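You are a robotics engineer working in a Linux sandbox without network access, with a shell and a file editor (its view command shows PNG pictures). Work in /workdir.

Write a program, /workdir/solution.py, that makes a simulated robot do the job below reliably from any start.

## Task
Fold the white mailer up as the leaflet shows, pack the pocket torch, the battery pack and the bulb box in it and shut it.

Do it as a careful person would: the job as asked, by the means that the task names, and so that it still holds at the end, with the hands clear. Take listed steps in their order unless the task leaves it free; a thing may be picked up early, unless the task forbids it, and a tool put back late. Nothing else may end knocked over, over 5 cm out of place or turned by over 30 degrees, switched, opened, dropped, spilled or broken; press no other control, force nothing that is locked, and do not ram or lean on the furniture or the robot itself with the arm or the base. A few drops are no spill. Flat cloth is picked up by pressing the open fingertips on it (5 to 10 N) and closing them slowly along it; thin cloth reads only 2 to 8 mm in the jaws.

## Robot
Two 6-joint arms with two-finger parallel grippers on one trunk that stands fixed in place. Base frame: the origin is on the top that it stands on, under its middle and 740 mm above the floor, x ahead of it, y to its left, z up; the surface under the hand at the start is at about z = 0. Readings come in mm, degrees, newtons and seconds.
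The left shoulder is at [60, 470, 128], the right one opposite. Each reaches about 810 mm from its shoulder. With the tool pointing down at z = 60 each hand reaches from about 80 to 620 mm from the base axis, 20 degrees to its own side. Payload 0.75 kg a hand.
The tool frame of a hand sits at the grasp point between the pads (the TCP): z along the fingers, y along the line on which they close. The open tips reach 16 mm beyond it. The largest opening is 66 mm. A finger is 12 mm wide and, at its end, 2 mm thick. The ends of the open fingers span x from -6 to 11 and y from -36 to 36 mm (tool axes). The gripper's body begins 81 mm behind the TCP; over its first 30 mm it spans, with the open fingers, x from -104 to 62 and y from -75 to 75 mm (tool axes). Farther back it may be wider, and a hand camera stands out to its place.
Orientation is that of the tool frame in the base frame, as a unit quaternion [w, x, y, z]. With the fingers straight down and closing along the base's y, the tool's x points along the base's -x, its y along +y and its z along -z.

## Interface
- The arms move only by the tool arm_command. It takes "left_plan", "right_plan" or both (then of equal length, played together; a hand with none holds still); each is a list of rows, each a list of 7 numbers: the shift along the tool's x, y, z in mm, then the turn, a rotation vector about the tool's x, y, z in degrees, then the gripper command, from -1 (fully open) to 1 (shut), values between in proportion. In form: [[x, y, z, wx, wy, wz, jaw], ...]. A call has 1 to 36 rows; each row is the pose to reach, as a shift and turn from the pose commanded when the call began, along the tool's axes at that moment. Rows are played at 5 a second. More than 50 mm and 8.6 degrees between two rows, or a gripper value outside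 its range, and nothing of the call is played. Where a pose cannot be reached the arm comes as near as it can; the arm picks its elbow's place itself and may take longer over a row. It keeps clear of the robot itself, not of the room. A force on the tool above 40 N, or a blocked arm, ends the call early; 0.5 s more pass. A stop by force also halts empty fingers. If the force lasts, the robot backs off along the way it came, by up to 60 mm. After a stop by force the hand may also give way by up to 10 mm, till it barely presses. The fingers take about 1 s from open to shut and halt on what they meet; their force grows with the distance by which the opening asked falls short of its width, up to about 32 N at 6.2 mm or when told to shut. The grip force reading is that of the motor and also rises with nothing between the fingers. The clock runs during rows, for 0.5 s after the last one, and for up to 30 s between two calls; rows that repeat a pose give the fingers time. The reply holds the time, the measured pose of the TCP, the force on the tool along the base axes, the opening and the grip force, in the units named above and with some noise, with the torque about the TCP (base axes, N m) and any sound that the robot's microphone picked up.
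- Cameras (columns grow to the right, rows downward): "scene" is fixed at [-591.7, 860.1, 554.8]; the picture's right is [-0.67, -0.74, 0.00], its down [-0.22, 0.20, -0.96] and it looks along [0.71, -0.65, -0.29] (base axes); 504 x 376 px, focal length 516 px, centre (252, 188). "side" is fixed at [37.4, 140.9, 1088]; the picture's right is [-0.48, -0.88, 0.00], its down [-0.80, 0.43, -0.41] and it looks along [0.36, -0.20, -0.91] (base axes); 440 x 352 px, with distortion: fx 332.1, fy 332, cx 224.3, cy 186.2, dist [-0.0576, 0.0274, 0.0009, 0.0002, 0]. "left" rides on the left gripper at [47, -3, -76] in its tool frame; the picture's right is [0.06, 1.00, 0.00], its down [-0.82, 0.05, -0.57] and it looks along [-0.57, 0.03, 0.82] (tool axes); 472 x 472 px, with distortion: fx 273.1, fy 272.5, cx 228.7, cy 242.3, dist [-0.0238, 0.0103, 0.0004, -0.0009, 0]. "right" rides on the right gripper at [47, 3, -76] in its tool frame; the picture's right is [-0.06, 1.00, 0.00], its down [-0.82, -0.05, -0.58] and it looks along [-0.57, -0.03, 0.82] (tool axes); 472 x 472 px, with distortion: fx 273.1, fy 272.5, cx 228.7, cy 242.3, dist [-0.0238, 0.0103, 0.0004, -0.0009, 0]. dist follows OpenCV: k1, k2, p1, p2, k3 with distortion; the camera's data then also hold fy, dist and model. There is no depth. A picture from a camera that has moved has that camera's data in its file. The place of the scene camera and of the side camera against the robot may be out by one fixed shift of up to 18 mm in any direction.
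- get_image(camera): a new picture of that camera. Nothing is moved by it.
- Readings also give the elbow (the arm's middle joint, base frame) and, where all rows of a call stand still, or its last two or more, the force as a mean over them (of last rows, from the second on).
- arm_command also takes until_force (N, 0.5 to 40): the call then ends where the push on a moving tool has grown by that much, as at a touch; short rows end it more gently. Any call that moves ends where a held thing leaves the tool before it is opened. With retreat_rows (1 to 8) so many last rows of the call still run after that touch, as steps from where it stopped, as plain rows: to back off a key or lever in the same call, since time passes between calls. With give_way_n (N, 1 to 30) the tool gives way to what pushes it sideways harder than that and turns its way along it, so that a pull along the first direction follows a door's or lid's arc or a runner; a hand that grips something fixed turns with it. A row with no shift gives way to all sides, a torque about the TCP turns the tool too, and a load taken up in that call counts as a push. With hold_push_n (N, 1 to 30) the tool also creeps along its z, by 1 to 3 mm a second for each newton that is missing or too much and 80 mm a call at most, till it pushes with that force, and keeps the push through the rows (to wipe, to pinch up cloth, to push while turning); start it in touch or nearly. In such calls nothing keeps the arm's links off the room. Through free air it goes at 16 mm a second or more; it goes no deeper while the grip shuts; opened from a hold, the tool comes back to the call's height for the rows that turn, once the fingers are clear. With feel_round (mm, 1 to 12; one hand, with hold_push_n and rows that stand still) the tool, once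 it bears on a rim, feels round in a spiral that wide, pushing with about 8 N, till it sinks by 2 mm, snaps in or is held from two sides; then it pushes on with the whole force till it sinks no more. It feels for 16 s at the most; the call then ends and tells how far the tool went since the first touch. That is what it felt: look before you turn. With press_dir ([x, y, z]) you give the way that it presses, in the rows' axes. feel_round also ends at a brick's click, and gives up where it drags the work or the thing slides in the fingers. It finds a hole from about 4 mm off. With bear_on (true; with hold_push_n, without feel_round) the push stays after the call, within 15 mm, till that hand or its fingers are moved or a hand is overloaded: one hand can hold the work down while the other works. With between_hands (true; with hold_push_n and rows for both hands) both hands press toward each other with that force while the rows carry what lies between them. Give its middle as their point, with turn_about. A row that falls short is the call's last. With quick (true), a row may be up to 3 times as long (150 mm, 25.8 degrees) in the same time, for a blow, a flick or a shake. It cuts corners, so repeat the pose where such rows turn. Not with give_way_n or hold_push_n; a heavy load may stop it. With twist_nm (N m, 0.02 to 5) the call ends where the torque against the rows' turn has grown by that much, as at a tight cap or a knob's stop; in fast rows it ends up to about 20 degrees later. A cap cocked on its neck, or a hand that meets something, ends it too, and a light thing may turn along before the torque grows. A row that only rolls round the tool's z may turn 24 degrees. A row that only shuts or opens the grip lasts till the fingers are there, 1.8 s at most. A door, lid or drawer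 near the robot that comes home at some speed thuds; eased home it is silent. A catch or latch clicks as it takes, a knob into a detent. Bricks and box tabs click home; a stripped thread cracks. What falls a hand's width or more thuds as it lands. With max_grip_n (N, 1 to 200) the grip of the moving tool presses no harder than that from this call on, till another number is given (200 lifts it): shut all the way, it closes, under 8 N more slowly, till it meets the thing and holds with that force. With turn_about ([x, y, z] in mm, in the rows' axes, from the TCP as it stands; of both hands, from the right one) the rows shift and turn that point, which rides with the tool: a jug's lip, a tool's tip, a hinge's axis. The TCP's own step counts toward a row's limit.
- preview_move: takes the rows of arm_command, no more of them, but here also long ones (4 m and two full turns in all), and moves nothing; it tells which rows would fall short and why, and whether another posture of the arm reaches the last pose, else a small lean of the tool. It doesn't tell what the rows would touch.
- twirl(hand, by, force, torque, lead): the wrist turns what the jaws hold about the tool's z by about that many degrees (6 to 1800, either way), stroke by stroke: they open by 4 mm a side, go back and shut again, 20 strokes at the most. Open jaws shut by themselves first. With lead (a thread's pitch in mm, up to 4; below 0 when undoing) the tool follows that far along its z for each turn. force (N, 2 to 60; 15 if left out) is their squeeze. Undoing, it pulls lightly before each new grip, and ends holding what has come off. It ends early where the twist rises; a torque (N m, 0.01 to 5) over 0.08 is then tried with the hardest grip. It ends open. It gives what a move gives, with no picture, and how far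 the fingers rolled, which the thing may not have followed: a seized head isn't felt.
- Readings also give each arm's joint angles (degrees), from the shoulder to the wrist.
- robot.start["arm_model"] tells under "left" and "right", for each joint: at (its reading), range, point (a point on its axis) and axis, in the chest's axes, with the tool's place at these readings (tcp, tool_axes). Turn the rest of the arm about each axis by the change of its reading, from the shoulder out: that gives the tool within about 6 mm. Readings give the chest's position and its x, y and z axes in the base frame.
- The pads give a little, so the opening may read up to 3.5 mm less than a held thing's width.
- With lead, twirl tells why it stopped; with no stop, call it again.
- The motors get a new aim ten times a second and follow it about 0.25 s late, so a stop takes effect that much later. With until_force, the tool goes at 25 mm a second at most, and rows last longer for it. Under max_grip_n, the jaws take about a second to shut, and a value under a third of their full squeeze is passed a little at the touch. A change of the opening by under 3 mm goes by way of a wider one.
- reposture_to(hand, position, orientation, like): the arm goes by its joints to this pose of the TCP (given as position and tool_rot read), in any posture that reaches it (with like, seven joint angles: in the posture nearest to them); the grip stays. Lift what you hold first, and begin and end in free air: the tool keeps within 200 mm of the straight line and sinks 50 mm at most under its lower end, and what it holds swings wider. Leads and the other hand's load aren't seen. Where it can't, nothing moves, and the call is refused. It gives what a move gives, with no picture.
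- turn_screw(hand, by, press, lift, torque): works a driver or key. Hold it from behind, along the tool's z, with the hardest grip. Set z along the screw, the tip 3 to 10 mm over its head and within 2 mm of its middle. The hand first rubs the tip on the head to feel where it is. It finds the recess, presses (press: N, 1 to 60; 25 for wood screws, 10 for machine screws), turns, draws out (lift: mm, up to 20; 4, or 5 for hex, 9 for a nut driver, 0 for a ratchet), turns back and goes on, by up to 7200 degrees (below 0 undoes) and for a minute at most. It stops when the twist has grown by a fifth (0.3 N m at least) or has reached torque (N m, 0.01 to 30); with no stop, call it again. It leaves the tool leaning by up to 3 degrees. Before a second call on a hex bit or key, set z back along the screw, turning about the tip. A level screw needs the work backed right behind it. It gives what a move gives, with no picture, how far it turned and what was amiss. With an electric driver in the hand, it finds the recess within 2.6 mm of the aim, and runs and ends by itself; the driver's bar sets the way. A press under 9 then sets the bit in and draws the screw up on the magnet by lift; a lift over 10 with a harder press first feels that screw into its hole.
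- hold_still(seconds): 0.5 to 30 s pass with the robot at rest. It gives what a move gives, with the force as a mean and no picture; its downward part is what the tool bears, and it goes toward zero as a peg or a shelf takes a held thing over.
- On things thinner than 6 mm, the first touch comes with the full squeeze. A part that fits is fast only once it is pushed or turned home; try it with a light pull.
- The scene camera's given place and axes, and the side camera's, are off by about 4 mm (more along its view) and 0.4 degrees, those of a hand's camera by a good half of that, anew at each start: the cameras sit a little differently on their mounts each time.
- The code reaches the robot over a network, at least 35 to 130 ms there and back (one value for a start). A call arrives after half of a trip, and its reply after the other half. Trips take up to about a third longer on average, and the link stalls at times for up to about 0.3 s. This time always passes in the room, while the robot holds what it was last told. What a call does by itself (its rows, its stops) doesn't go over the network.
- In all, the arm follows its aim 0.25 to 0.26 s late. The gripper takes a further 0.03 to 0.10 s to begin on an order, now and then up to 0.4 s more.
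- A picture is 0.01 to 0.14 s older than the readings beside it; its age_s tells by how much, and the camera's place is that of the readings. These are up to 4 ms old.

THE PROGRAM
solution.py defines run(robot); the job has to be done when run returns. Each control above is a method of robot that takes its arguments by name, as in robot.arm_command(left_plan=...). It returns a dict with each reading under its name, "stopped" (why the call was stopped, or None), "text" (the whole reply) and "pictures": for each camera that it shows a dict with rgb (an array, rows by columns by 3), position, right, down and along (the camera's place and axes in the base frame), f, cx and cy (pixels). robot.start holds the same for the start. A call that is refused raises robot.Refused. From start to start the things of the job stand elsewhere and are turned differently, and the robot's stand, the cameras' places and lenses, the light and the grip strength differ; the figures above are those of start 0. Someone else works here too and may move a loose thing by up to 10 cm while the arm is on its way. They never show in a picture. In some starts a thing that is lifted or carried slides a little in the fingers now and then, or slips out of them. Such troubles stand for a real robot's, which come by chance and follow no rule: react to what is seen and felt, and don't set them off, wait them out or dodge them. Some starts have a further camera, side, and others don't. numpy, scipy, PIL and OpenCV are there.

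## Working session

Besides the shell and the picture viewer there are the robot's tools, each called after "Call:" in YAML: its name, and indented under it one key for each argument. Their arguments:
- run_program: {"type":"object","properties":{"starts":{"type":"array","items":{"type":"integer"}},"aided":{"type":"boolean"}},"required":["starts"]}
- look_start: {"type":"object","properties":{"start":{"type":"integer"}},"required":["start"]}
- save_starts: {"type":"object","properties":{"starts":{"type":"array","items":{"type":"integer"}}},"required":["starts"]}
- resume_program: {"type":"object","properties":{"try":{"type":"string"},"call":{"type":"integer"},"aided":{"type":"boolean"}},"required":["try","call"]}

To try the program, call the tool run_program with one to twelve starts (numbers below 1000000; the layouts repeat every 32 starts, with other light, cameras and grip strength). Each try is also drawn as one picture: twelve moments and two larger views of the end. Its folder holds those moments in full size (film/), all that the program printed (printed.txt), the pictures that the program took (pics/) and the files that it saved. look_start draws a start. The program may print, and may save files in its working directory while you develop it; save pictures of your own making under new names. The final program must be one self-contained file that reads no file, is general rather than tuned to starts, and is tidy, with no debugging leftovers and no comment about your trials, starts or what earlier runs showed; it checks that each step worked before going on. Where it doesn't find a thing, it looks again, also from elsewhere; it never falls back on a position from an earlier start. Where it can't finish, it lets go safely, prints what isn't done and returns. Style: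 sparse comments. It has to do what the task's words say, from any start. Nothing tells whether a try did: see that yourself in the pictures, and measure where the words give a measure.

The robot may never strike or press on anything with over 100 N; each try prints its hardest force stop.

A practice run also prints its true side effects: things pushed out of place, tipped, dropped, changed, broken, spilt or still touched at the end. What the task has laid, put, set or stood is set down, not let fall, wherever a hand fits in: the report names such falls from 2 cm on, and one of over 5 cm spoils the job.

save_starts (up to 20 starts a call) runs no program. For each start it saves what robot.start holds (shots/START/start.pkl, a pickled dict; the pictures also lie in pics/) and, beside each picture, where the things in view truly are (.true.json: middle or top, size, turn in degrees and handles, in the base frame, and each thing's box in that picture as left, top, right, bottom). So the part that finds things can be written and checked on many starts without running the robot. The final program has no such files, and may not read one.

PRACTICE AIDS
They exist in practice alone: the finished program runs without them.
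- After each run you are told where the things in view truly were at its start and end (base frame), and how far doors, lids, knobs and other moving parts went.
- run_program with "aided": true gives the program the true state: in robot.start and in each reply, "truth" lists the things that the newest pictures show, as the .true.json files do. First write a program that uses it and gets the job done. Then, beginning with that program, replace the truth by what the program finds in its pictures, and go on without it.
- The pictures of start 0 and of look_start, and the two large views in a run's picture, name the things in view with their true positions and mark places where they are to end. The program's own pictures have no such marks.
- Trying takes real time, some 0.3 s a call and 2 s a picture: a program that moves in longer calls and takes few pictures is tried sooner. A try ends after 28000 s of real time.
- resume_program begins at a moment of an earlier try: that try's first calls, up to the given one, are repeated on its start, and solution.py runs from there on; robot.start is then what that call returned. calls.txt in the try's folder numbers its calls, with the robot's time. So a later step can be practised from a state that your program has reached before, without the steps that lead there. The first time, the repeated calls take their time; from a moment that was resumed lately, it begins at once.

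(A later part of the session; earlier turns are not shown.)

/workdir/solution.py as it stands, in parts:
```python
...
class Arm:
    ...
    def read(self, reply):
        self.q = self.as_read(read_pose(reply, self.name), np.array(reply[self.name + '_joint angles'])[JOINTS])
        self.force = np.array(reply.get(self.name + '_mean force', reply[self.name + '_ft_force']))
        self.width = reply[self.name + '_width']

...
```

View /workdir/pics/a.png

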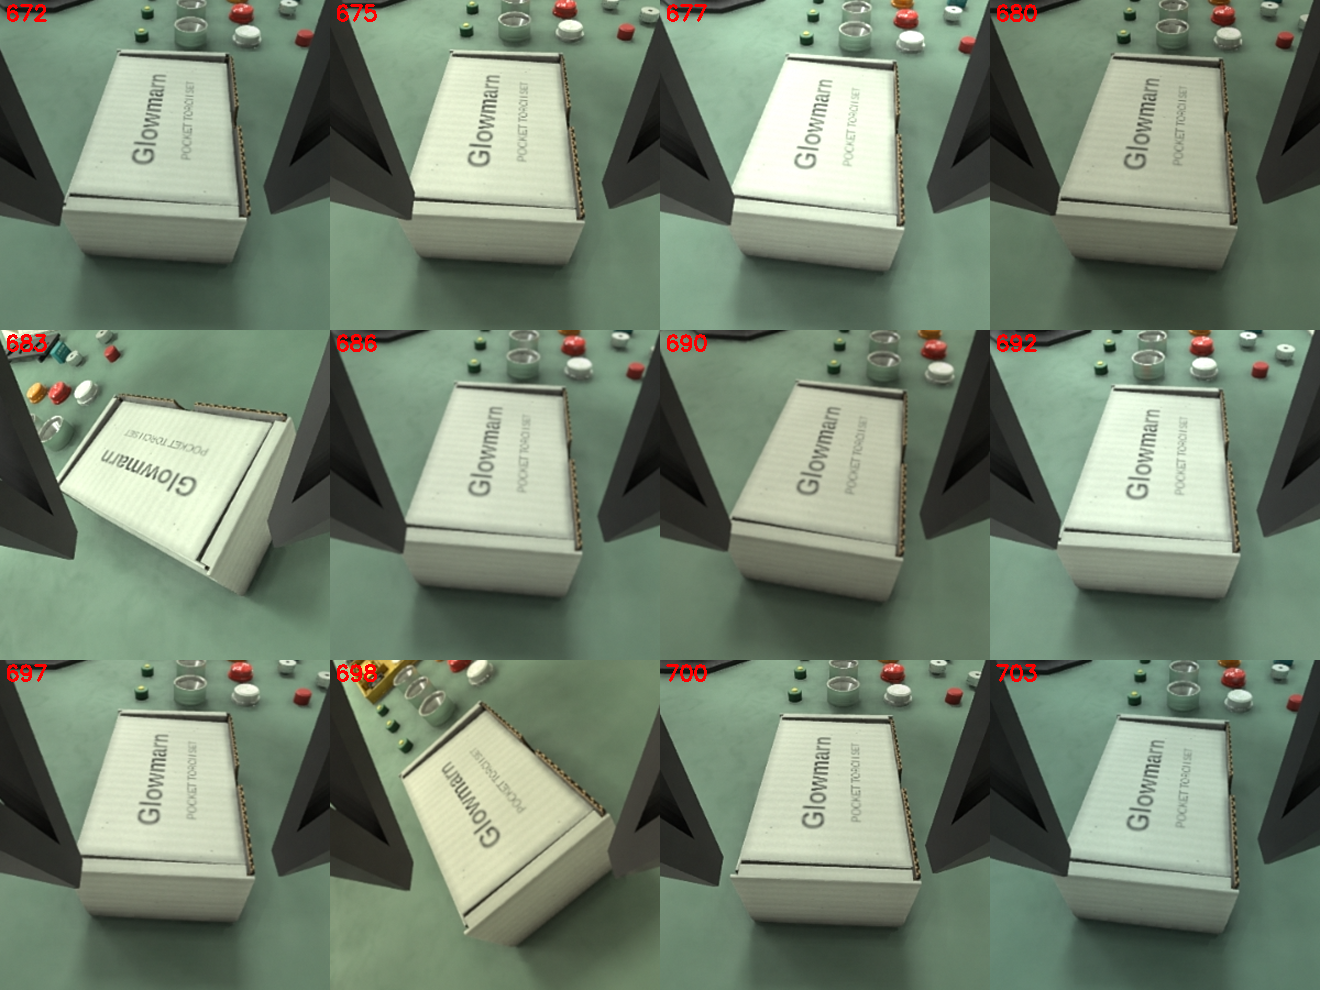

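View /workdir/pics/b.png

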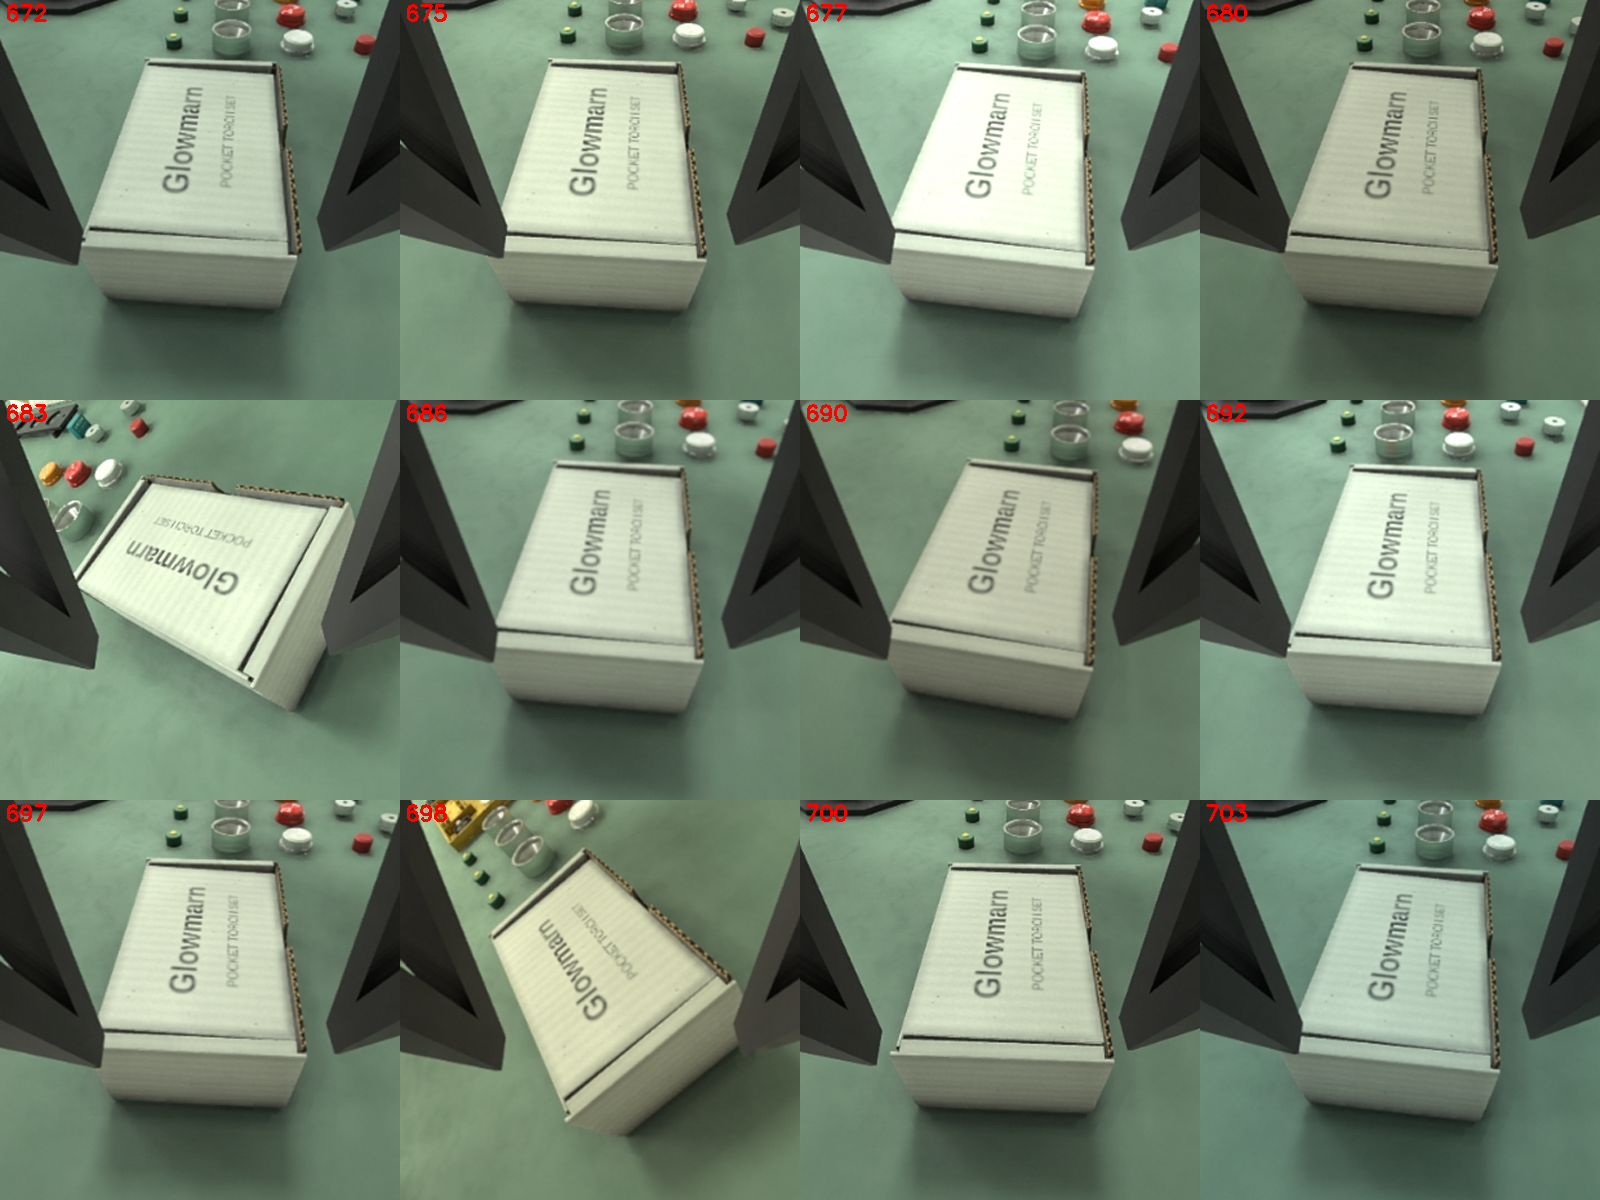

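```bash
cd /workdir; python3 - <<'EOF'
import cv2,glob,numpy as np
def pics(r): return sorted(glob.glob(f'runs/{r}/pics/*.png'),key=lambda p:int(p.split('/')[-1].split('_')[0]))
def cell(f):
    im=cv2.resize(cv2.imread(f)[::-1,::-1].copy(),(300,300),interpolation=cv2.INTER_AREA); cv2.putText(im,f.split('/')[1][-3:]+' '+f.split('/')[-1][:-4],(5,16),0,.5,(0,0,255),2); return im
A=pics('091_start697')[-12:-7]; B=[f for f in pics('091_start672') if 'scene' not in f and 'side' not in f][4:24]
ims=[cell(f) for f in A+B]
cv2.imwrite('pics/b.png',np.vstack([np.hstack(ims[i:i+5]) for i in range(0,25,5)]))
EOF
grep -v -E "^[0-9]+ [0-9.]+ s (arm_command|get_image|reposture_to|hold_still)$" runs/091_start672/calls.txt | head
```

```text
(no output)
```

View /workdir/pics/b.png

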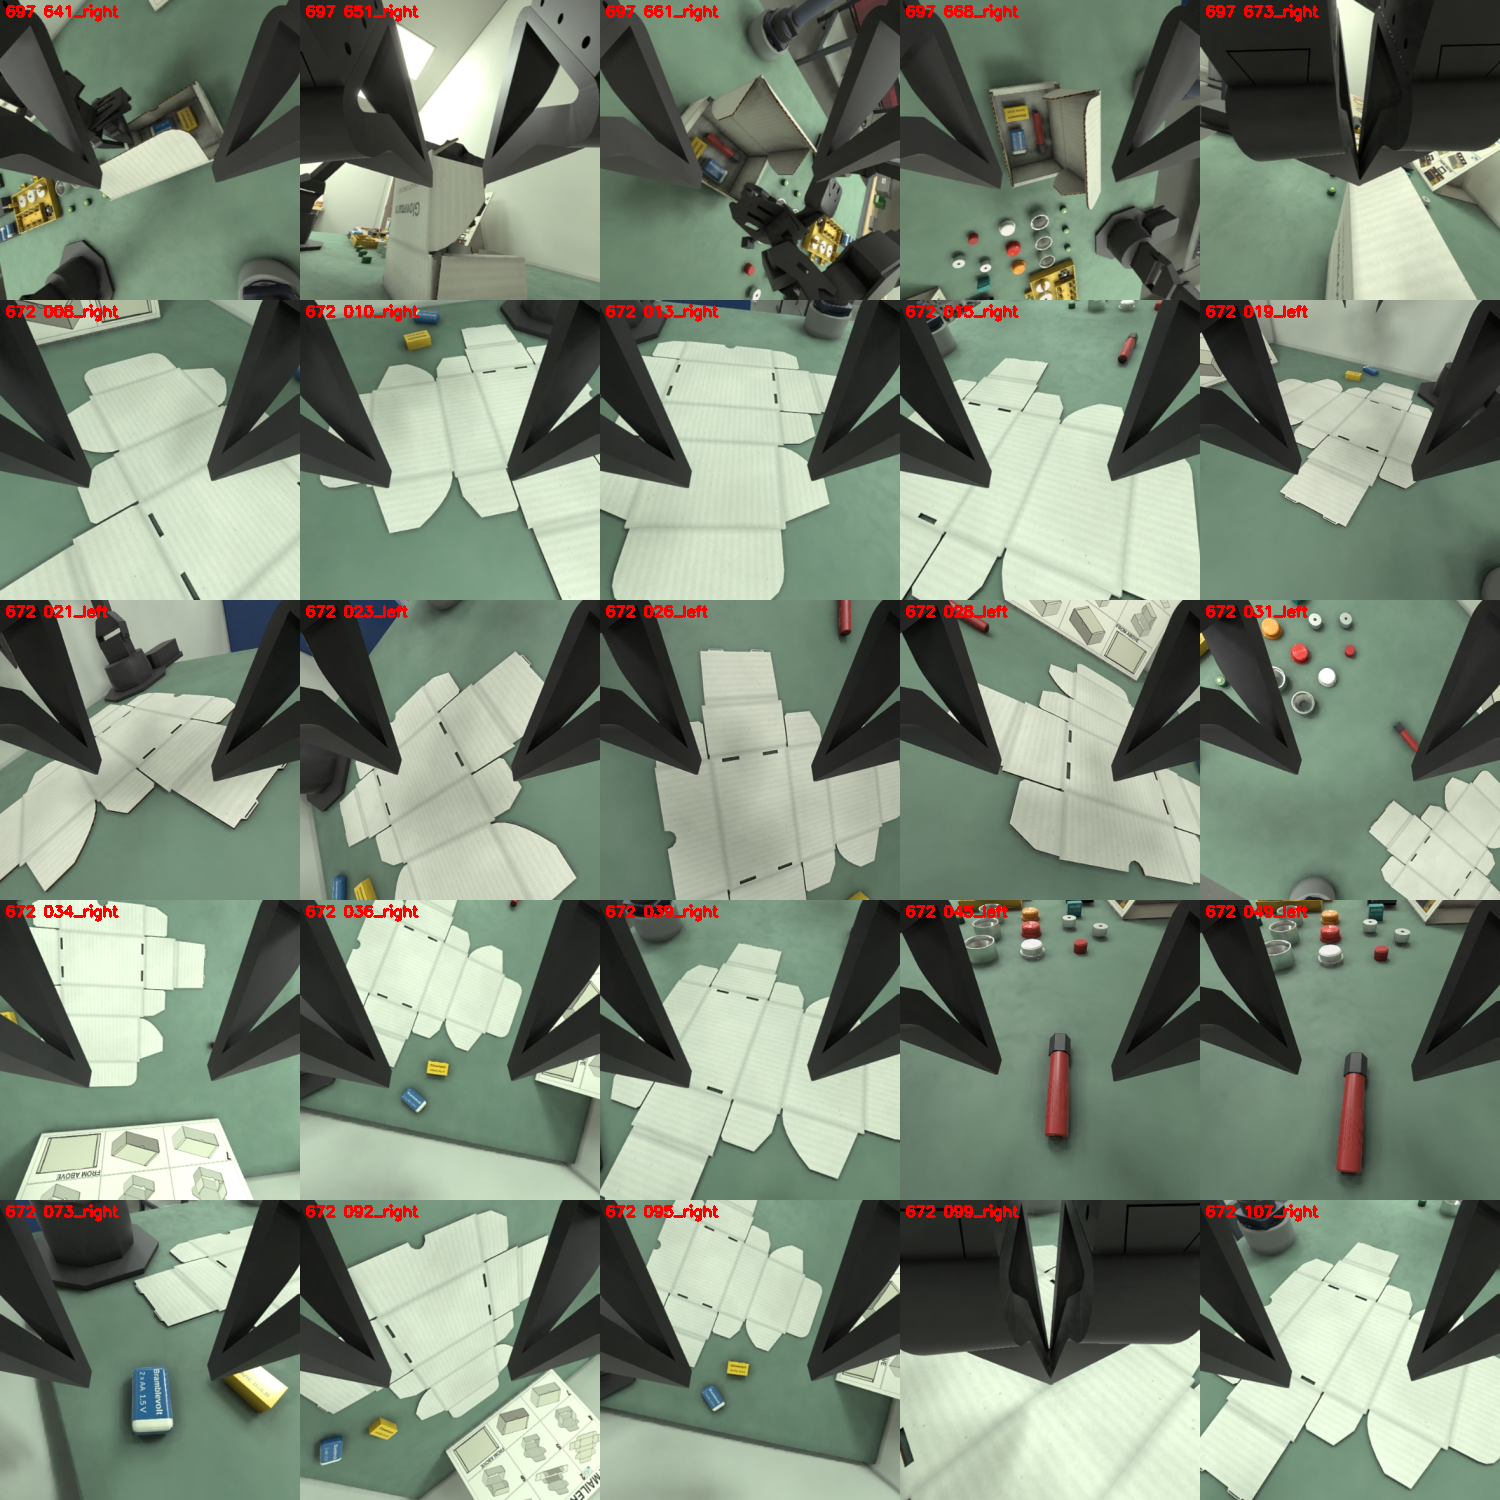

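```bash
cd /workdir; python3 - <<'EOF'
import glob,collections
c=collections.defaultdict(list)
for r in sorted(glob.glob('runs/08[5-9]_*')+glob.glob('runs/09*')):
    s=int(r.split('start')[-1]); c[s%32].append(r[5:8])
for k in range(32): print(k,c[k])
EOF
python3 - <<'EOF'
import ast,re
src=open('/workdir/solution.py').read(); t=ast.parse(src)
names=[n.name for n in ast.walk(t) if isinstance(n,(ast.FunctionDef,ast.ClassDef))]
names+=[x.id for n in t.body if isinstance(n,ast.Assign) for tg in n.targets for x in ast.walk(tg) if isinstance(x,ast.Name)]
print('unused:',[n for n in names if len(re.findall(r'\b'+n+r'\b',src))<2])
at={n.attr for n in ast.walk(t) if isinstance(n,ast.Attribute) and isinstance(n.ctx,ast.Store)}
ld={n.attr for n in ast.walk(t) if isinstance(n,ast.Attribute) and isinstance(n.ctx,ast.Load)}
print('stored only:',at-ld)
EOF
```

```text
0 ['086', '087', '088', '088', '089', '090', '091']
1 ['085', '089']
2 []
3 ['085', '087', '088', '088', '089', '090', '091']
4 ['085']
5 ['085', '091']
6 ['085']
7 ['087', '088', '089', '090']
8 ['085', '091']
9 ['085', '088', '089', '090']
10 ['085', '089']
11 ['085', '090', '091']
12 ['085']
13 ['085', '090']
14 ['085', '088', '089', '091']
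15 []
16 ['087']
17 []
18 ['090', '091']
19 ['089']
20 ['091']
21 ['087', '088']
22 ['090']
23 []
24 ['087']
25 ['087', '088', '089', '090', '090', '091']
26 ['087', '088', '088', '089', '090', '091']
27 ['087']
28 ['087', '088', '089', '090', '091']
29 ['087']
30 ['087']
31 ['089', '091']
unused: ['run', 'FLUTES']
stored only: set()
```

```bash
cd /workdir; grep -n "FLUTES" src/*.py dev/*.py | head
```

```text
src/c_see.py:4:FACE, OUTLINE, FLUTES = range(3)
```

Call:
run_program:
  starts: [706,708,710,716,719,720,721,727,728,731,733,734]

```text
start 706: the program ran to its end; ended at 1116 s after 648 calls; force stops 0; side effects: none; picture: runs/092_start706/film.png
truly, at the start (base frame, mm): white mailer middle [247.0, -228.0, 2.0], turned -22.0 degrees; pocket torch middle [390.0, 186.0, 9.0], turned -54.0 degrees; white mailer inside top [249.0, -225.0, 3.0], turned -22.0 degrees; battery pack middle [231.0, -447.0, 8.0], turned 1.0 degrees; bulb box middle [353.0, -453.0, 8.0], turned 112.0 degrees; white mailer tuck flap middle [340.0, -1.0, 2.0], turned to -0.0 degrees (shut 90.0, open 0.0); white mailer lid middle [311.0, -74.0, 2.0], turned to -0.0 degrees (shut 90.0, open 0.0); white mailer left lid wing middle [218.0, -36.0, 2.0], turned to 0.0 degrees (shut 90.0, open 0.0); white mailer back wall middle [279.0, -150.0, 2.0], turned to -0.0 degrees (shut 90.0, open 0.0); white mailer left back ear middle [179.0, -111.0, 2.0], turned to 0.0 degrees (shut 90.0, open 0.0); white mailer right lid wing middle [403.0, -112.0, 2.0], turned to 0.0 degrees (shut 90.0, open 0.0); white mailer right back ear middle [379.0, -193.0, 2.0], turned to 0.0 degrees (shut 90.0, open 0.0); white mailer left outer wall middle [136.0, -183.0, 2.0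], turned to -0.0 degrees (shut 90.0, open 0.0); white mailer left wall top middle [104.0, -169.0, 2.0], turned to 0.0 degrees (shut 90.0, open 0.0); white mailer left inner wall middle [72.0, -156.0, 2.0], turned to 0.0 degrees (shut 90.0, open 0.0); white mailer right front ear middle [316.0, -346.0, 2.0], turned to -0.0 degrees (shut 90.0, open 0.0)
truly, at the end (base frame, mm): white mailer middle [298.0, 53.0, 2.0], turned 85.0 degrees; pocket torch middle [270.0, 70.0, 12.0], turned -97.0 degrees; white mailer inside top [294.0, 53.0, 3.0], turned 85.0 degrees; battery pack middle [320.0, 75.0, 11.0], turned 82.0 degrees; bulb box middle [308.0, 12.0, 11.0], turned 174.0 degrees; reflector cup middle [328.0, 360.0, 12.0], turned -90.0 degrees; reflector cup middle [328.0, 435.0, 12.0], turned -90.0 degrees; lens disc middle [408.0, 360.0, 9.0], turned -90.0 degrees; lens disc middle [408.0, 435.0, 9.0], turned -90.0 degrees; reflector cup middle [328.0, 285.0, 12.0], turned -90.0 degrees; lamp module middle [258.0, 435.0, 8.0], turned -90.0 degrees; lens disc middle [408.0, 285.0, 9.0], turned -90.0 degrees; alloy thumb nut middle [483.0, 380.0, 9.0], turned 90.0 degrees; lamp module middle [258.0, 285.0, 8.0], turned -90.0 degrees; driver block middle [503.0, 440.0, 13.0], turned -90.0 degrees; switch cap middle [488.0, 285.0, 8.0], turned -90.0 degrees
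truly, parts that move: white mailer tuck flap turns from 90 (shut) to 0 (open) degrees: -0 at the start, -0 to 124.3 on the way, 88.2 at the end; white mailer lid turns from 90 (shut) to 0 (open) degrees: -0 at the start, -9.3 to 91.4 on the way, 91.4 at the end; white mailer left lid wing turns from 90 (shut) to 0 (open) degrees: 0 at the start, 0 to 164.1 on the way, 95.6 at the end; white mailer back wall turns from 90 (shut) to 0 (open) degrees: -0 at the start, -0 to 143.7 on the way, 91.2 at the end; white mailer left back ear turns from 90 (shut) to 0 (open) degrees: 0 at the start, -16.4 to 149 on the way, 89.5 at the end; white mailer right lid wing turns from 90 (shut) to 0 (open) degrees: 0 at the start, 0 to 164 on the way, 95.6 at the end; white mailer right back ear turns from 90 (shut) to 0 (open) degrees: 0 at the start, -16.4 to 146.2 on the way, 89.5 at the end; white mailer left outer wall turns from 90 (shut) to 0 (open) degrees: -0 at the start, -0.5 to 90.4 on the way, 89.6 at the end
At the right wing: the right hand cannot reach [ 229. -131.  172.]
The mailer is folded, packed and shut.

start 708: the program ran to its end; ended at 1188 s after 708 calls; force stops 0; side effects: none; picture: runs/092_start708/film.png
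truly, at the start (base frame, mm): white mailer middle [267.0, -99.0, 2.0], turned 158.0 degrees; pocket torch middle [302.0, 99.0, 9.0], turned -64.0 degrees; white mailer inside top [266.0, -102.0, 3.0], turned 158.0 degrees; battery pack middle [489.0, -372.0, 8.0], turned 115.0 degrees; bulb box middle [314.0, -453.0, 8.0], turned -19.0 degrees; lens disc middle [408.0, 435.0, 9.0], turned -90.0 degrees; reflector cup middle [328.0, 435.0, 12.0], turned -90.0 degrees; driver block middle [503.0, 440.0, 13.0], turned -90.0 degrees; lens disc middle [408.0, 360.0, 9.0], turned -90.0 degrees; alloy thumb nut middle [483.0, 380.0, 9.0], turned 90.0 degrees; reflector cup middle [328.0, 360.0, 12.0], turned -90.0 degrees; lamp module middle [258.0, 435.0, 8.0], turned -90.0 degrees; white mailer left lid wing middle [298.0, -290.0, 2.0], turned to 0.0 degrees (shut 90.0, open 0.0); lamp module middle [258.0, 360.0, 8.0], turned -90.0 degrees; lens disc middle [408.0, 285.0, 9.0], turned -90.0 degrees; alloy thumb nut middle [533.0, 335.0, 9.0], turned 90.0 degrees
truly, at the end (base frame, mm): white mailer middle [310.0, 49.0, 2.0], turned 88.0 degrees; pocket torch middle [285.0, 65.0, 12.0], turned -92.0 degrees; white mailer inside top [306.0, 49.0, 3.0], turned 88.0 degrees; battery pack middle [328.0, 73.0, 11.0], turned 86.0 degrees; bulb box middle [322.0, 9.0, 11.0], turned -2.0 degrees; reflector cup middle [328.0, 360.0, 12.0], turned -90.0 degrees; reflector cup middle [328.0, 435.0, 12.0], turned -90.0 degrees; lens disc middle [408.0, 360.0, 9.0], turned -90.0 degrees; lamp module middle [258.0, 360.0, 8.0], turned -90.0 degrees; lens disc middle [408.0, 435.0, 9.0], turned -90.0 degrees; reflector cup middle [328.0, 285.0, 12.0], turned -90.0 degrees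; lamp module middle [258.0, 435.0, 8.0], turned -90.0 degrees; lens disc middle [408.0, 285.0, 9.0], turned -90.0 degrees; lamp module middle [258.0, 285.0, 8.0], turned -90.0 degrees; alloy thumb nut middle [483.0, 380.0, 9.0], turned 90.0 degrees; driver block middle [503.0, 440.0, 13.0], turned -90.0 degrees
truly, parts that move: white mailer left lid wing turns from 90 (shut) to 0 (open) degrees: 0 at the start, -2.9 to 163.7 on the way, 94.9 at the end; white mailer lid turns from 90 (shut) to 0 (open) degrees: -0 at the start, -4.7 to 91.4 on the way, 91.4 at the end; white mailer back wall turns from 90 (shut) to 0 (open) degrees: -0 at the start, -0.1 to 145.1 on the way, 91.2 at the end; white mailer left back ear turns from 90 (shut) to 0 (open) degrees: 0 at the start, -20.3 to 151.1 on the way, 89.5 at the end; white mailer right lid wing turns from 90 (shut) to 0 (open) degrees: 0 at the start, 0 to 169.5 on the way, 98.1 at the end; white mailer right back ear turns from 90 (shut) to 0 (open) degrees: 0 at the start, -20.3 to 145.2 on the way, 89.5 at the end; white mailer tuck flap turns from 90 (shut) to 0 (open) degrees: -0 at the start, -0 to 115.6 on the way, 88.2 at the end; white mailer right outer wall turns from 90 (shut) to 0 (open) degrees: -0 at the start, -0.1 to 90.4 on the way, 89.6 at the end
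At packing: the right hand cannot reach [ 482. -376.   74.]
The mailer is folded, packed and shut.

start 710: the program ran to its end; ended at 1106 s after 647 calls; force stops 0; side effects: none; picture: runs/092_start710/film.png
truly, at the start (base frame, mm): white mailer middle [283.0, -142.0, 2.0], turned -79.0 degrees; pocket torch middle [173.0, 201.0, 9.0], turned -17.0 degrees; white mailer inside top [287.0, -141.0, 3.0], turned -79.0 degrees; battery pack middle [424.0, -415.0, 8.0], turned 139.0 degrees; bulb box middle [294.0, -469.0, 8.0], turned 157.0 degrees; white mailer left outer wall middle [261.0, -24.0, 2.0], turned to -0.0 degrees (shut 90.0, open 0.0); white mailer left wall top middle [254.0, 10.0, 2.0], turned to 0.0 degrees (shut 90.0, open 0.0); white mailer left inner wall middle [248.0, 44.0, 2.0], turned to 0.0 degrees (shut 90.0, open 0.0); white mailer left back ear middle [344.0, -20.0, 2.0], turned to 0.0 degrees (shut 90.0, open 0.0); white mailer left front ear middle [182.0, -51.0, 2.0], turned to -0.0 degrees (shut 90.0, open 0.0); white mailer left lid wing middle [428.0, -13.0, 2.0], turned to 0.0 degrees (shut 90.0, open 0.0); white mailer back wall middle [366.0, -126.0, 2.0], turned to -0.0 degrees (shut 90.0, open 0.0); white mailer front wall middle [201.0, -158.0, 2.0], turned to 0.0 degrees (shut 90.0, open 0.0); white mailer lid middle [447.0, -111.0, 2.0], turned to -0.0 degrees (shut 90.0, open 0.0); white mailer right back ear middle [385.0, -233.0, 2.0], turned to 0.0 degrees (shut 90.0, open 0.0); white mailer right outer wall middle [306.0, -260.0, 2.0], turned to -0.0 degrees (shut 90.0, open 0.0)
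truly, at the end (base frame, mm): white mailer middle [297.0, 52.0, 2.0], turned 89.0 degrees; pocket torch middle [272.0, 65.0, 12.0], turned 87.0 degrees; white mailer inside top [293.0, 52.0, 3.0], turned 89.0 degrees; battery pack middle [317.0, 75.0, 11.0], turned 87.0 degrees; bulb box middle [313.0, 13.0, 11.0], turned 178.0 degrees; reflector cup middle [328.0, 435.0, 12.0], turned -90.0 degrees; lens disc middle [408.0, 360.0, 9.0], turned -90.0 degrees; lens disc middle [408.0, 435.0, 9.0], turned -90.0 degrees; lamp module middle [258.0, 360.0, 8.0], turned -90.0 degrees; reflector cup middle [328.0, 285.0, 12.0], turned -90.0 degrees; lamp module middle [258.0, 285.0, 8.0], turned -90.0 degrees; alloy thumb nut middle [483.0, 380.0, 9.0], turned 90.0 degrees; driver block middle [503.0, 440.0, 13.0], turned -90.0 degrees; switch cap middle [488.0, 285.0, 8.0], turned -90.0 degrees; alloy thumb nut middle [533.0, 335.0, 9.0], turned 90.0 degrees; white mailer right wall top middle [299.0, 137.0, 65.0], turned to 80.4 degrees (shut 90.0, open 0.0)
truly, parts that move: white mailer left outer wall turns from 90 (shut) to 0 (open) degrees: -0 at the start, -0.1 to 90.4 on the way, 89.6 at the end; white mailer left wall top turns from 90 (shut) to 0 (open) degrees: 0 at the start, -0.4 to 95.6 on the way, 81.4 at the end; white mailer left inner wall turns from 90 (shut) to 0 (open) degrees: 0 at the start, 0 to 110.5 on the way, 97.9 at the end; white mailer left back ear turns from 90 (shut) to 0 (open) degrees: 0 at the start, -17.9 to 150.6 on the way, 89.5 at the end; white mailer left front ear turns from 90 (shut) to 0 (open) degrees: -0 at the start, -30.7 to 157.3 on the way, 89.5 at the end; white mailer left lid wing turns from 90 (shut) to 0 (open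) degrees: 0 at the start, 0 to 166 on the way, 93.7 at the end; white mailer back wall turns from 90 (shut) to 0 (open) degrees: -0 at the start, -0 to 144.2 on the way, 91.2 at the end; white mailer front wall turns from 90 (shut) to 0 (open) degrees: 0 at the start, 0 to 147.7 on the way, 88.6 at the end
The mailer is folded, packed and shut.

start 716: the program ran to its end; ended at 1221 s after 707 calls; force stops 0; side effects: none; picture: runs/092_start716/film.png
truly, at the start (base frame, mm): white mailer middle [260.0, -274.0, 2.0], turned 102.0 degrees; pocket torch middle [327.0, 112.0, 9.0], turned 44.0 degrees; white mailer inside top [256.0, -275.0, 3.0], turned 102.0 degrees; battery pack middle [484.0, -382.0, 8.0], turned 121.0 degrees; bulb box middle [424.0, -448.0, 8.0], turned 13.0 degrees; lens disc middle [408.0, 435.0, 9.0], turned -90.0 degrees; reflector cup middle [328.0, 435.0, 12.0], turned -90.0 degrees; white mailer left front ear middle [363.0, -362.0, 2.0], turned to -0.0 degrees (shut 90.0, open 0.0); driver block middle [503.0, 440.0, 13.0], turned -90.0 degrees; white mailer left wall top middle [293.0, -426.0, 2.0], turned to 0.0 degrees (shut 90.0, open 0.0); white mailer left outer wall middle [285.0, -392.0, 2.0], turned to -0.0 degrees (shut 90.0, open 0.0); white mailer left inner wall middle [300.0, -459.0, 2.0], turned to 0.0 degrees (shut 90.0, open 0.0); lens disc middle [408.0, 360.0, 9.0], turned -90.0 degrees; alloy thumb nut middle [483.0, 380.0, 9.0], turned 90.0 degrees; reflector cup middle [328.0, 360.0, 12.0], turned -90.0 degrees; lamp module middle [258.0, 435.0, 8.0], turned -90.0 degrees
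truly, at the end (base frame, mm): white mailer middle [293.0, 53.0, 2.0], turned 86.0 degrees; pocket torch middle [265.0, 66.0, 12.0], turned 85.0 degrees; white mailer inside top [289.0, 53.0, 3.0], turned 86.0 degrees; battery pack middle [310.0, 78.0, 11.0], turned 82.0 degrees; bulb box middle [304.0, 11.0, 11.0], turned -4.0 degrees; reflector cup middle [328.0, 360.0, 12.0], turned -90.0 degrees; reflector cup middle [328.0, 435.0, 12.0], turned -90.0 degrees; lens disc middle [408.0, 360.0, 9.0], turned -90.0 degrees; lens disc middle [408.0, 435.0, 9.0], turned -90.0 degrees; lamp module middle [258.0, 360.0, 8.0], turned -90.0 degrees; reflector cup middle [328.0, 285.0, 12.0], turned -90.0 degrees; lamp module middle [258.0, 435.0, 8.0], turned -90.0 degrees; lens disc middle [408.0, 285.0, 9.0], turned -90.0 degrees; alloy thumb nut middle [483.0, 380.0, 9.0], turned 90.0 degrees; lamp module middle [258.0, 285.0, 8.0], turned -90.0 degrees; driver block middle [503.0, 440.0, 13.0], turned -90.0 degrees
truly, parts that move: white mailer left front ear turns from 90 (shut) to 0 (open) degrees: -0 at the start, -27.9 to 155.6 on the way, 89.5 at the end; white mailer left wall top turns from 90 (shut) to 0 (open) degrees: 0 at the start, -0.3 to 93.3 on the way, 80.2 at the end; white mailer left outer wall turns from 90 (shut) to 0 (open) degrees: -0 at the start, -0.1 to 90.4 on the way, 89.6 at the end; white mailer left inner wall turns from 90 (shut) to 0 (open) degrees: 0 at the start, 0 to 111 on the way, 99 at the end; white mailer back wall turns from 90 (shut) to 0 (open) degrees: -0 at the start, -0.1 to 143.3 on the way, 91.2 at the end; white mailer front wall turns from 90 (shut) to 0 (open) degrees: 0 at the start, 0 to 146.6 on the way, 89.1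 at the end; white mailer right back ear turns from 90 (shut) to 0 (open) degrees: 0 at the start, -14.9 to 144.5 on the way, 89.5 at the end; white mailer right outer wall turns from 90 (shut) to 0 (open) degrees: -0 at the start, -0.1 to 90.4 on the way, 89.6 at the end
The mailer is folded, packed and shut.

start 719: the program ran to its end; ended at 1220 s after 744 calls; force stops 0; side effects: none; picture: runs/092_start719/film.png
truly, at the start (base frame, mm): white mailer middle [230.0, -99.0, 2.0], turned -92.0 degrees; pocket torch middle [414.0, 149.0, 9.0], turned -25.0 degrees; white mailer inside top [234.0, -99.0, 3.0], turned -92.0 degrees; battery pack middle [416.0, -280.0, 8.0], turned 153.0 degrees; bulb box middle [313.0, -386.0, 8.0], turned 17.0 degrees; driver block middle [453.0, 440.0, 13.0], turned -90.0 degrees; lens disc middle [358.0, 435.0, 9.0], turned -90.0 degrees; alloy thumb nut middle [433.0, 380.0, 9.0], turned 90.0 degrees; lens disc middle [358.0, 360.0, 9.0], turned -90.0 degrees; reflector cup middle [278.0, 435.0, 12.0], turned -90.0 degrees; white mailer right inner wall middle [222.0, -288.0, 2.0], turned to 0.0 degrees (shut 90.0, open 0.0); white mailer right wall top middle [224.0, -254.0, 2.0], turned to 0.0 degrees (shut 90.0, open 0.0); alloy thumb nut middle [483.0, 335.0, 9.0], turned 90.0 degrees; reflector cup middle [278.0, 360.0, 12.0], turned -90.0 degrees; white mailer right back ear middle [308.0, -210.0, 2.0], turned to 0.0 degrees (shut 90.0, open 0.0); white mailer right outer wall middle [225.0, -219.0, 2.0], turned to -0.0 degrees (shut 90.0, open 0.0)
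truly, at the end (base frame, mm): white mailer middle [304.0, 50.0, 2.0], turned 89.0 degrees; pocket torch middle [279.0, 66.0, 12.0], turned -90.0 degrees; white mailer inside top [300.0, 50.0, 3.0], turned 89.0 degrees; battery pack middle [324.0, 76.0, 11.0], turned 85.0 degrees; bulb box middle [316.0, 12.0, 11.0], turned 0.0 degrees; lens disc middle [358.0, 360.0, 9.0], turned -90.0 degrees; lens disc middle [358.0, 435.0, 9.0], turned -90.0 degrees; reflector cup middle [278.0, 360.0, 12.0], turned -90.0 degrees; reflector cup middle [278.0, 435.0, 12.0], turned -90.0 degrees; alloy thumb nut middle [433.0, 380.0, 9.0], turned 90.0 degrees; lens disc middle [358.0, 285.0, 9.0], turned -90.0 degrees; reflector cup middle [278.0, 285.0, 12.0], turned -90.0 degrees; driver block middle [453.0, 440.0, 13.0], turned -90.0 degrees; lamp module middle [208.0, 360.0, 8.0], turned -90.0 degrees; switch cap middle [438.0, 285.0, 8.0], turned -90.0 degrees; lamp module middle [208.0, 435.0, 8.0], turned -90.0 degrees
truly, parts that move: white mailer right inner wall turns from 90 (shut) to 0 (open) degrees: 0 at the start, 0 to 111 on the way, 98.9 at the end; white mailer right wall top turns from 90 (shut) to 0 (open) degrees: 0 at the start, -0.7 to 97.4 on the way, 80.4 at the end; white mailer right back ear turns from 90 (shut) to 0 (open) degrees: 0 at the start, -23.1 to 145.5 on the way, 89.5 at the end; white mailer right outer wall turns from 90 (shut) to 0 (open) degrees: -0 at the start, -0.1 to 90.4 on the way, 89.6 at the end; white mailer back wall turns from 90 (shut) to 0 (open) degrees: -0 at the start, -0.1 to 146.2 on the way, 91.2 at the end; white mailer right front ear turns from 90 (shut) to 0 (open) degrees: -0 at the start, -31.9 to 151.3 on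 the way, 89.5 at the end; white mailer front wall turns from 90 (shut) to 0 (open) degrees: 0 at the start, 0 to 147.9 on the way, 89.1 at the end; white mailer right lid wing turns from 90 (shut) to 0 (open) degrees: 0 at the start, -1.3 to 164.7 on the way, 95.6 at the end
The mailer is folded, packed and shut.

start 720: the program ran to its end; ended at 1149 s after 681 calls; force stops 0; side effects: none; picture: runs/092_start720/film.png
truly, at the start (base frame, mm): white mailer middle [281.0, -225.0, 2.0], turned 123.0 degrees; pocket torch middle [457.0, 69.0, 9.0], turned -163.0 degrees; white mailer inside top [277.0, -227.0, 3.0], turned 123.0 degrees; battery pack middle [277.0, -437.0, 8.0], turned -42.0 degrees; bulb box middle [340.0, -510.0, 8.0], turned 70.0 degrees; lens disc middle [408.0, 435.0, 9.0], turned -90.0 degrees; reflector cup middle [328.0, 435.0, 12.0], turned -90.0 degrees; driver block middle [503.0, 440.0, 13.0], turned -90.0 degrees; lens disc middle [408.0, 360.0, 9.0], turned -90.0 degrees; alloy thumb nut middle [483.0, 380.0, 9.0], turned 90.0 degrees; reflector cup middle [328.0, 360.0, 12.0], turned -90.0 degrees; lamp module middle [258.0, 435.0, 8.0], turned -90.0 degrees; lamp module middle [258.0, 360.0, 8.0], turned -90.0 degrees; lens disc middle [408.0, 285.0, 9.0], turned -90.0 degrees; alloy thumb nut middle [533.0, 335.0, 9.0], turned 90.0 degrees; reflector cup middle [328.0, 285.0, 12.0], turned -90.0 degrees
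truly, at the end (base frame, mm): white mailer middle [318.0, 46.0, 2.0], turned 88.0 degrees; pocket torch middle [292.0, 54.0, 12.0], turned -91.0 degrees; white mailer inside top [314.0, 46.0, 3.0], turned 88.0 degrees; battery pack middle [337.0, 67.0, 11.0], turned -90.0 degrees; bulb box middle [332.0, 1.0, 11.0], turned -3.0 degrees; reflector cup middle [328.0, 360.0, 12.0], turned -90.0 degrees; reflector cup middle [328.0, 435.0, 12.0], turned -90.0 degrees; lens disc middle [408.0, 360.0, 9.0], turned -90.0 degrees; lens disc middle [408.0, 435.0, 9.0], turned -90.0 degrees; lamp module middle [258.0, 360.0, 8.0], turned -90.0 degrees; reflector cup middle [328.0, 285.0, 12.0], turned -90.0 degrees; lamp module middle [258.0, 435.0, 8.0], turned -90.0 degrees; lens disc middle [408.0, 285.0, 9.0], turned -90.0 degrees; alloy thumb nut middle [483.0, 380.0, 9.0], turned 90.0 degrees; lamp module middle [258.0, 285.0, 8.0], turned -90.0 degrees; driver block middle [503.0, 440.0, 13.0], turned -90.0 degrees
truly, parts that move: white mailer back wall turns from 90 (shut) to 0 (open) degrees: -0 at the start, -0 to 144.5 on the way, 91.2 at the end; white mailer right back ear turns from 90 (shut) to 0 (open) degrees: 0 at the start, -18.6 to 145.1 on the way, 89.5 at the end; white mailer lid turns from 90 (shut) to 0 (open) degrees: -0 at the start, -11.1 to 91.4 on the way, 91.4 at the end; white mailer left back ear turns from 90 (shut) to 0 (open) degrees: 0 at the start, -18.6 to 150.4 on the way, 89.5 at the end; white mailer right outer wall turns from 90 (shut) to 0 (open) degrees: -0 at the start, -0.1 to 90.4 on the way, 89.6 at the end; white mailer right lid wing turns from 90 (shut) to 0 (open) degrees: 0 at the start, 0 to 166.2 on the way, 95.7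 at the end; white mailer left outer wall turns from 90 (shut) to 0 (open) degrees: -0 at the start, -0.1 to 90.4 on the way, 89.6 at the end; white mailer right wall top turns from 90 (shut) to 0 (open) degrees: 0 at the start, -0.5 to 97.5 on the way, 81.9 at the end
The mailer is folded, packed and shut.

start 721: the program ran to its end; ended at 1155 s after 675 calls; force stops 0; side effects: none; picture: runs/092_start721/film.png
truly, at the start (base frame, mm): white mailer middle [227.0, -280.0, 2.0], turned 78.0 degrees; pocket torch middle [275.0, 24.0, 9.0], turned 68.0 degrees; white mailer inside top [223.0, -279.0, 3.0], turned 78.0 degrees; battery pack middle [374.0, -396.0, 8.0], turned -44.0 degrees; bulb box middle [372.0, -492.0, 8.0], turned 60.0 degrees; driver block middle [453.0, 390.0, 13.0], turned -90.0 degrees; lens disc middle [358.0, 385.0, 9.0], turned -90.0 degrees; alloy thumb nut middle [433.0, 330.0, 9.0], turned 90.0 degrees; reflector cup middle [278.0, 385.0, 12.0], turned -90.0 degrees; lens disc middle [358.0, 310.0, 9.0], turned -90.0 degrees; reflector cup middle [278.0, 310.0, 12.0], turned -90.0 degrees; alloy thumb nut middle [483.0, 285.0, 9.0], turned 90.0 degrees; lamp module middle [208.0, 385.0, 8.0], turned -90.0 degrees; work light leaflet middle [647.0, 565.0, 133.0], turned -90.0 degrees; lens disc middle [358.0, 235.0, 9.0], turned -90.0 degrees; switch cap middle [438.0, 235.0, 8.0], turned -90.0 degrees
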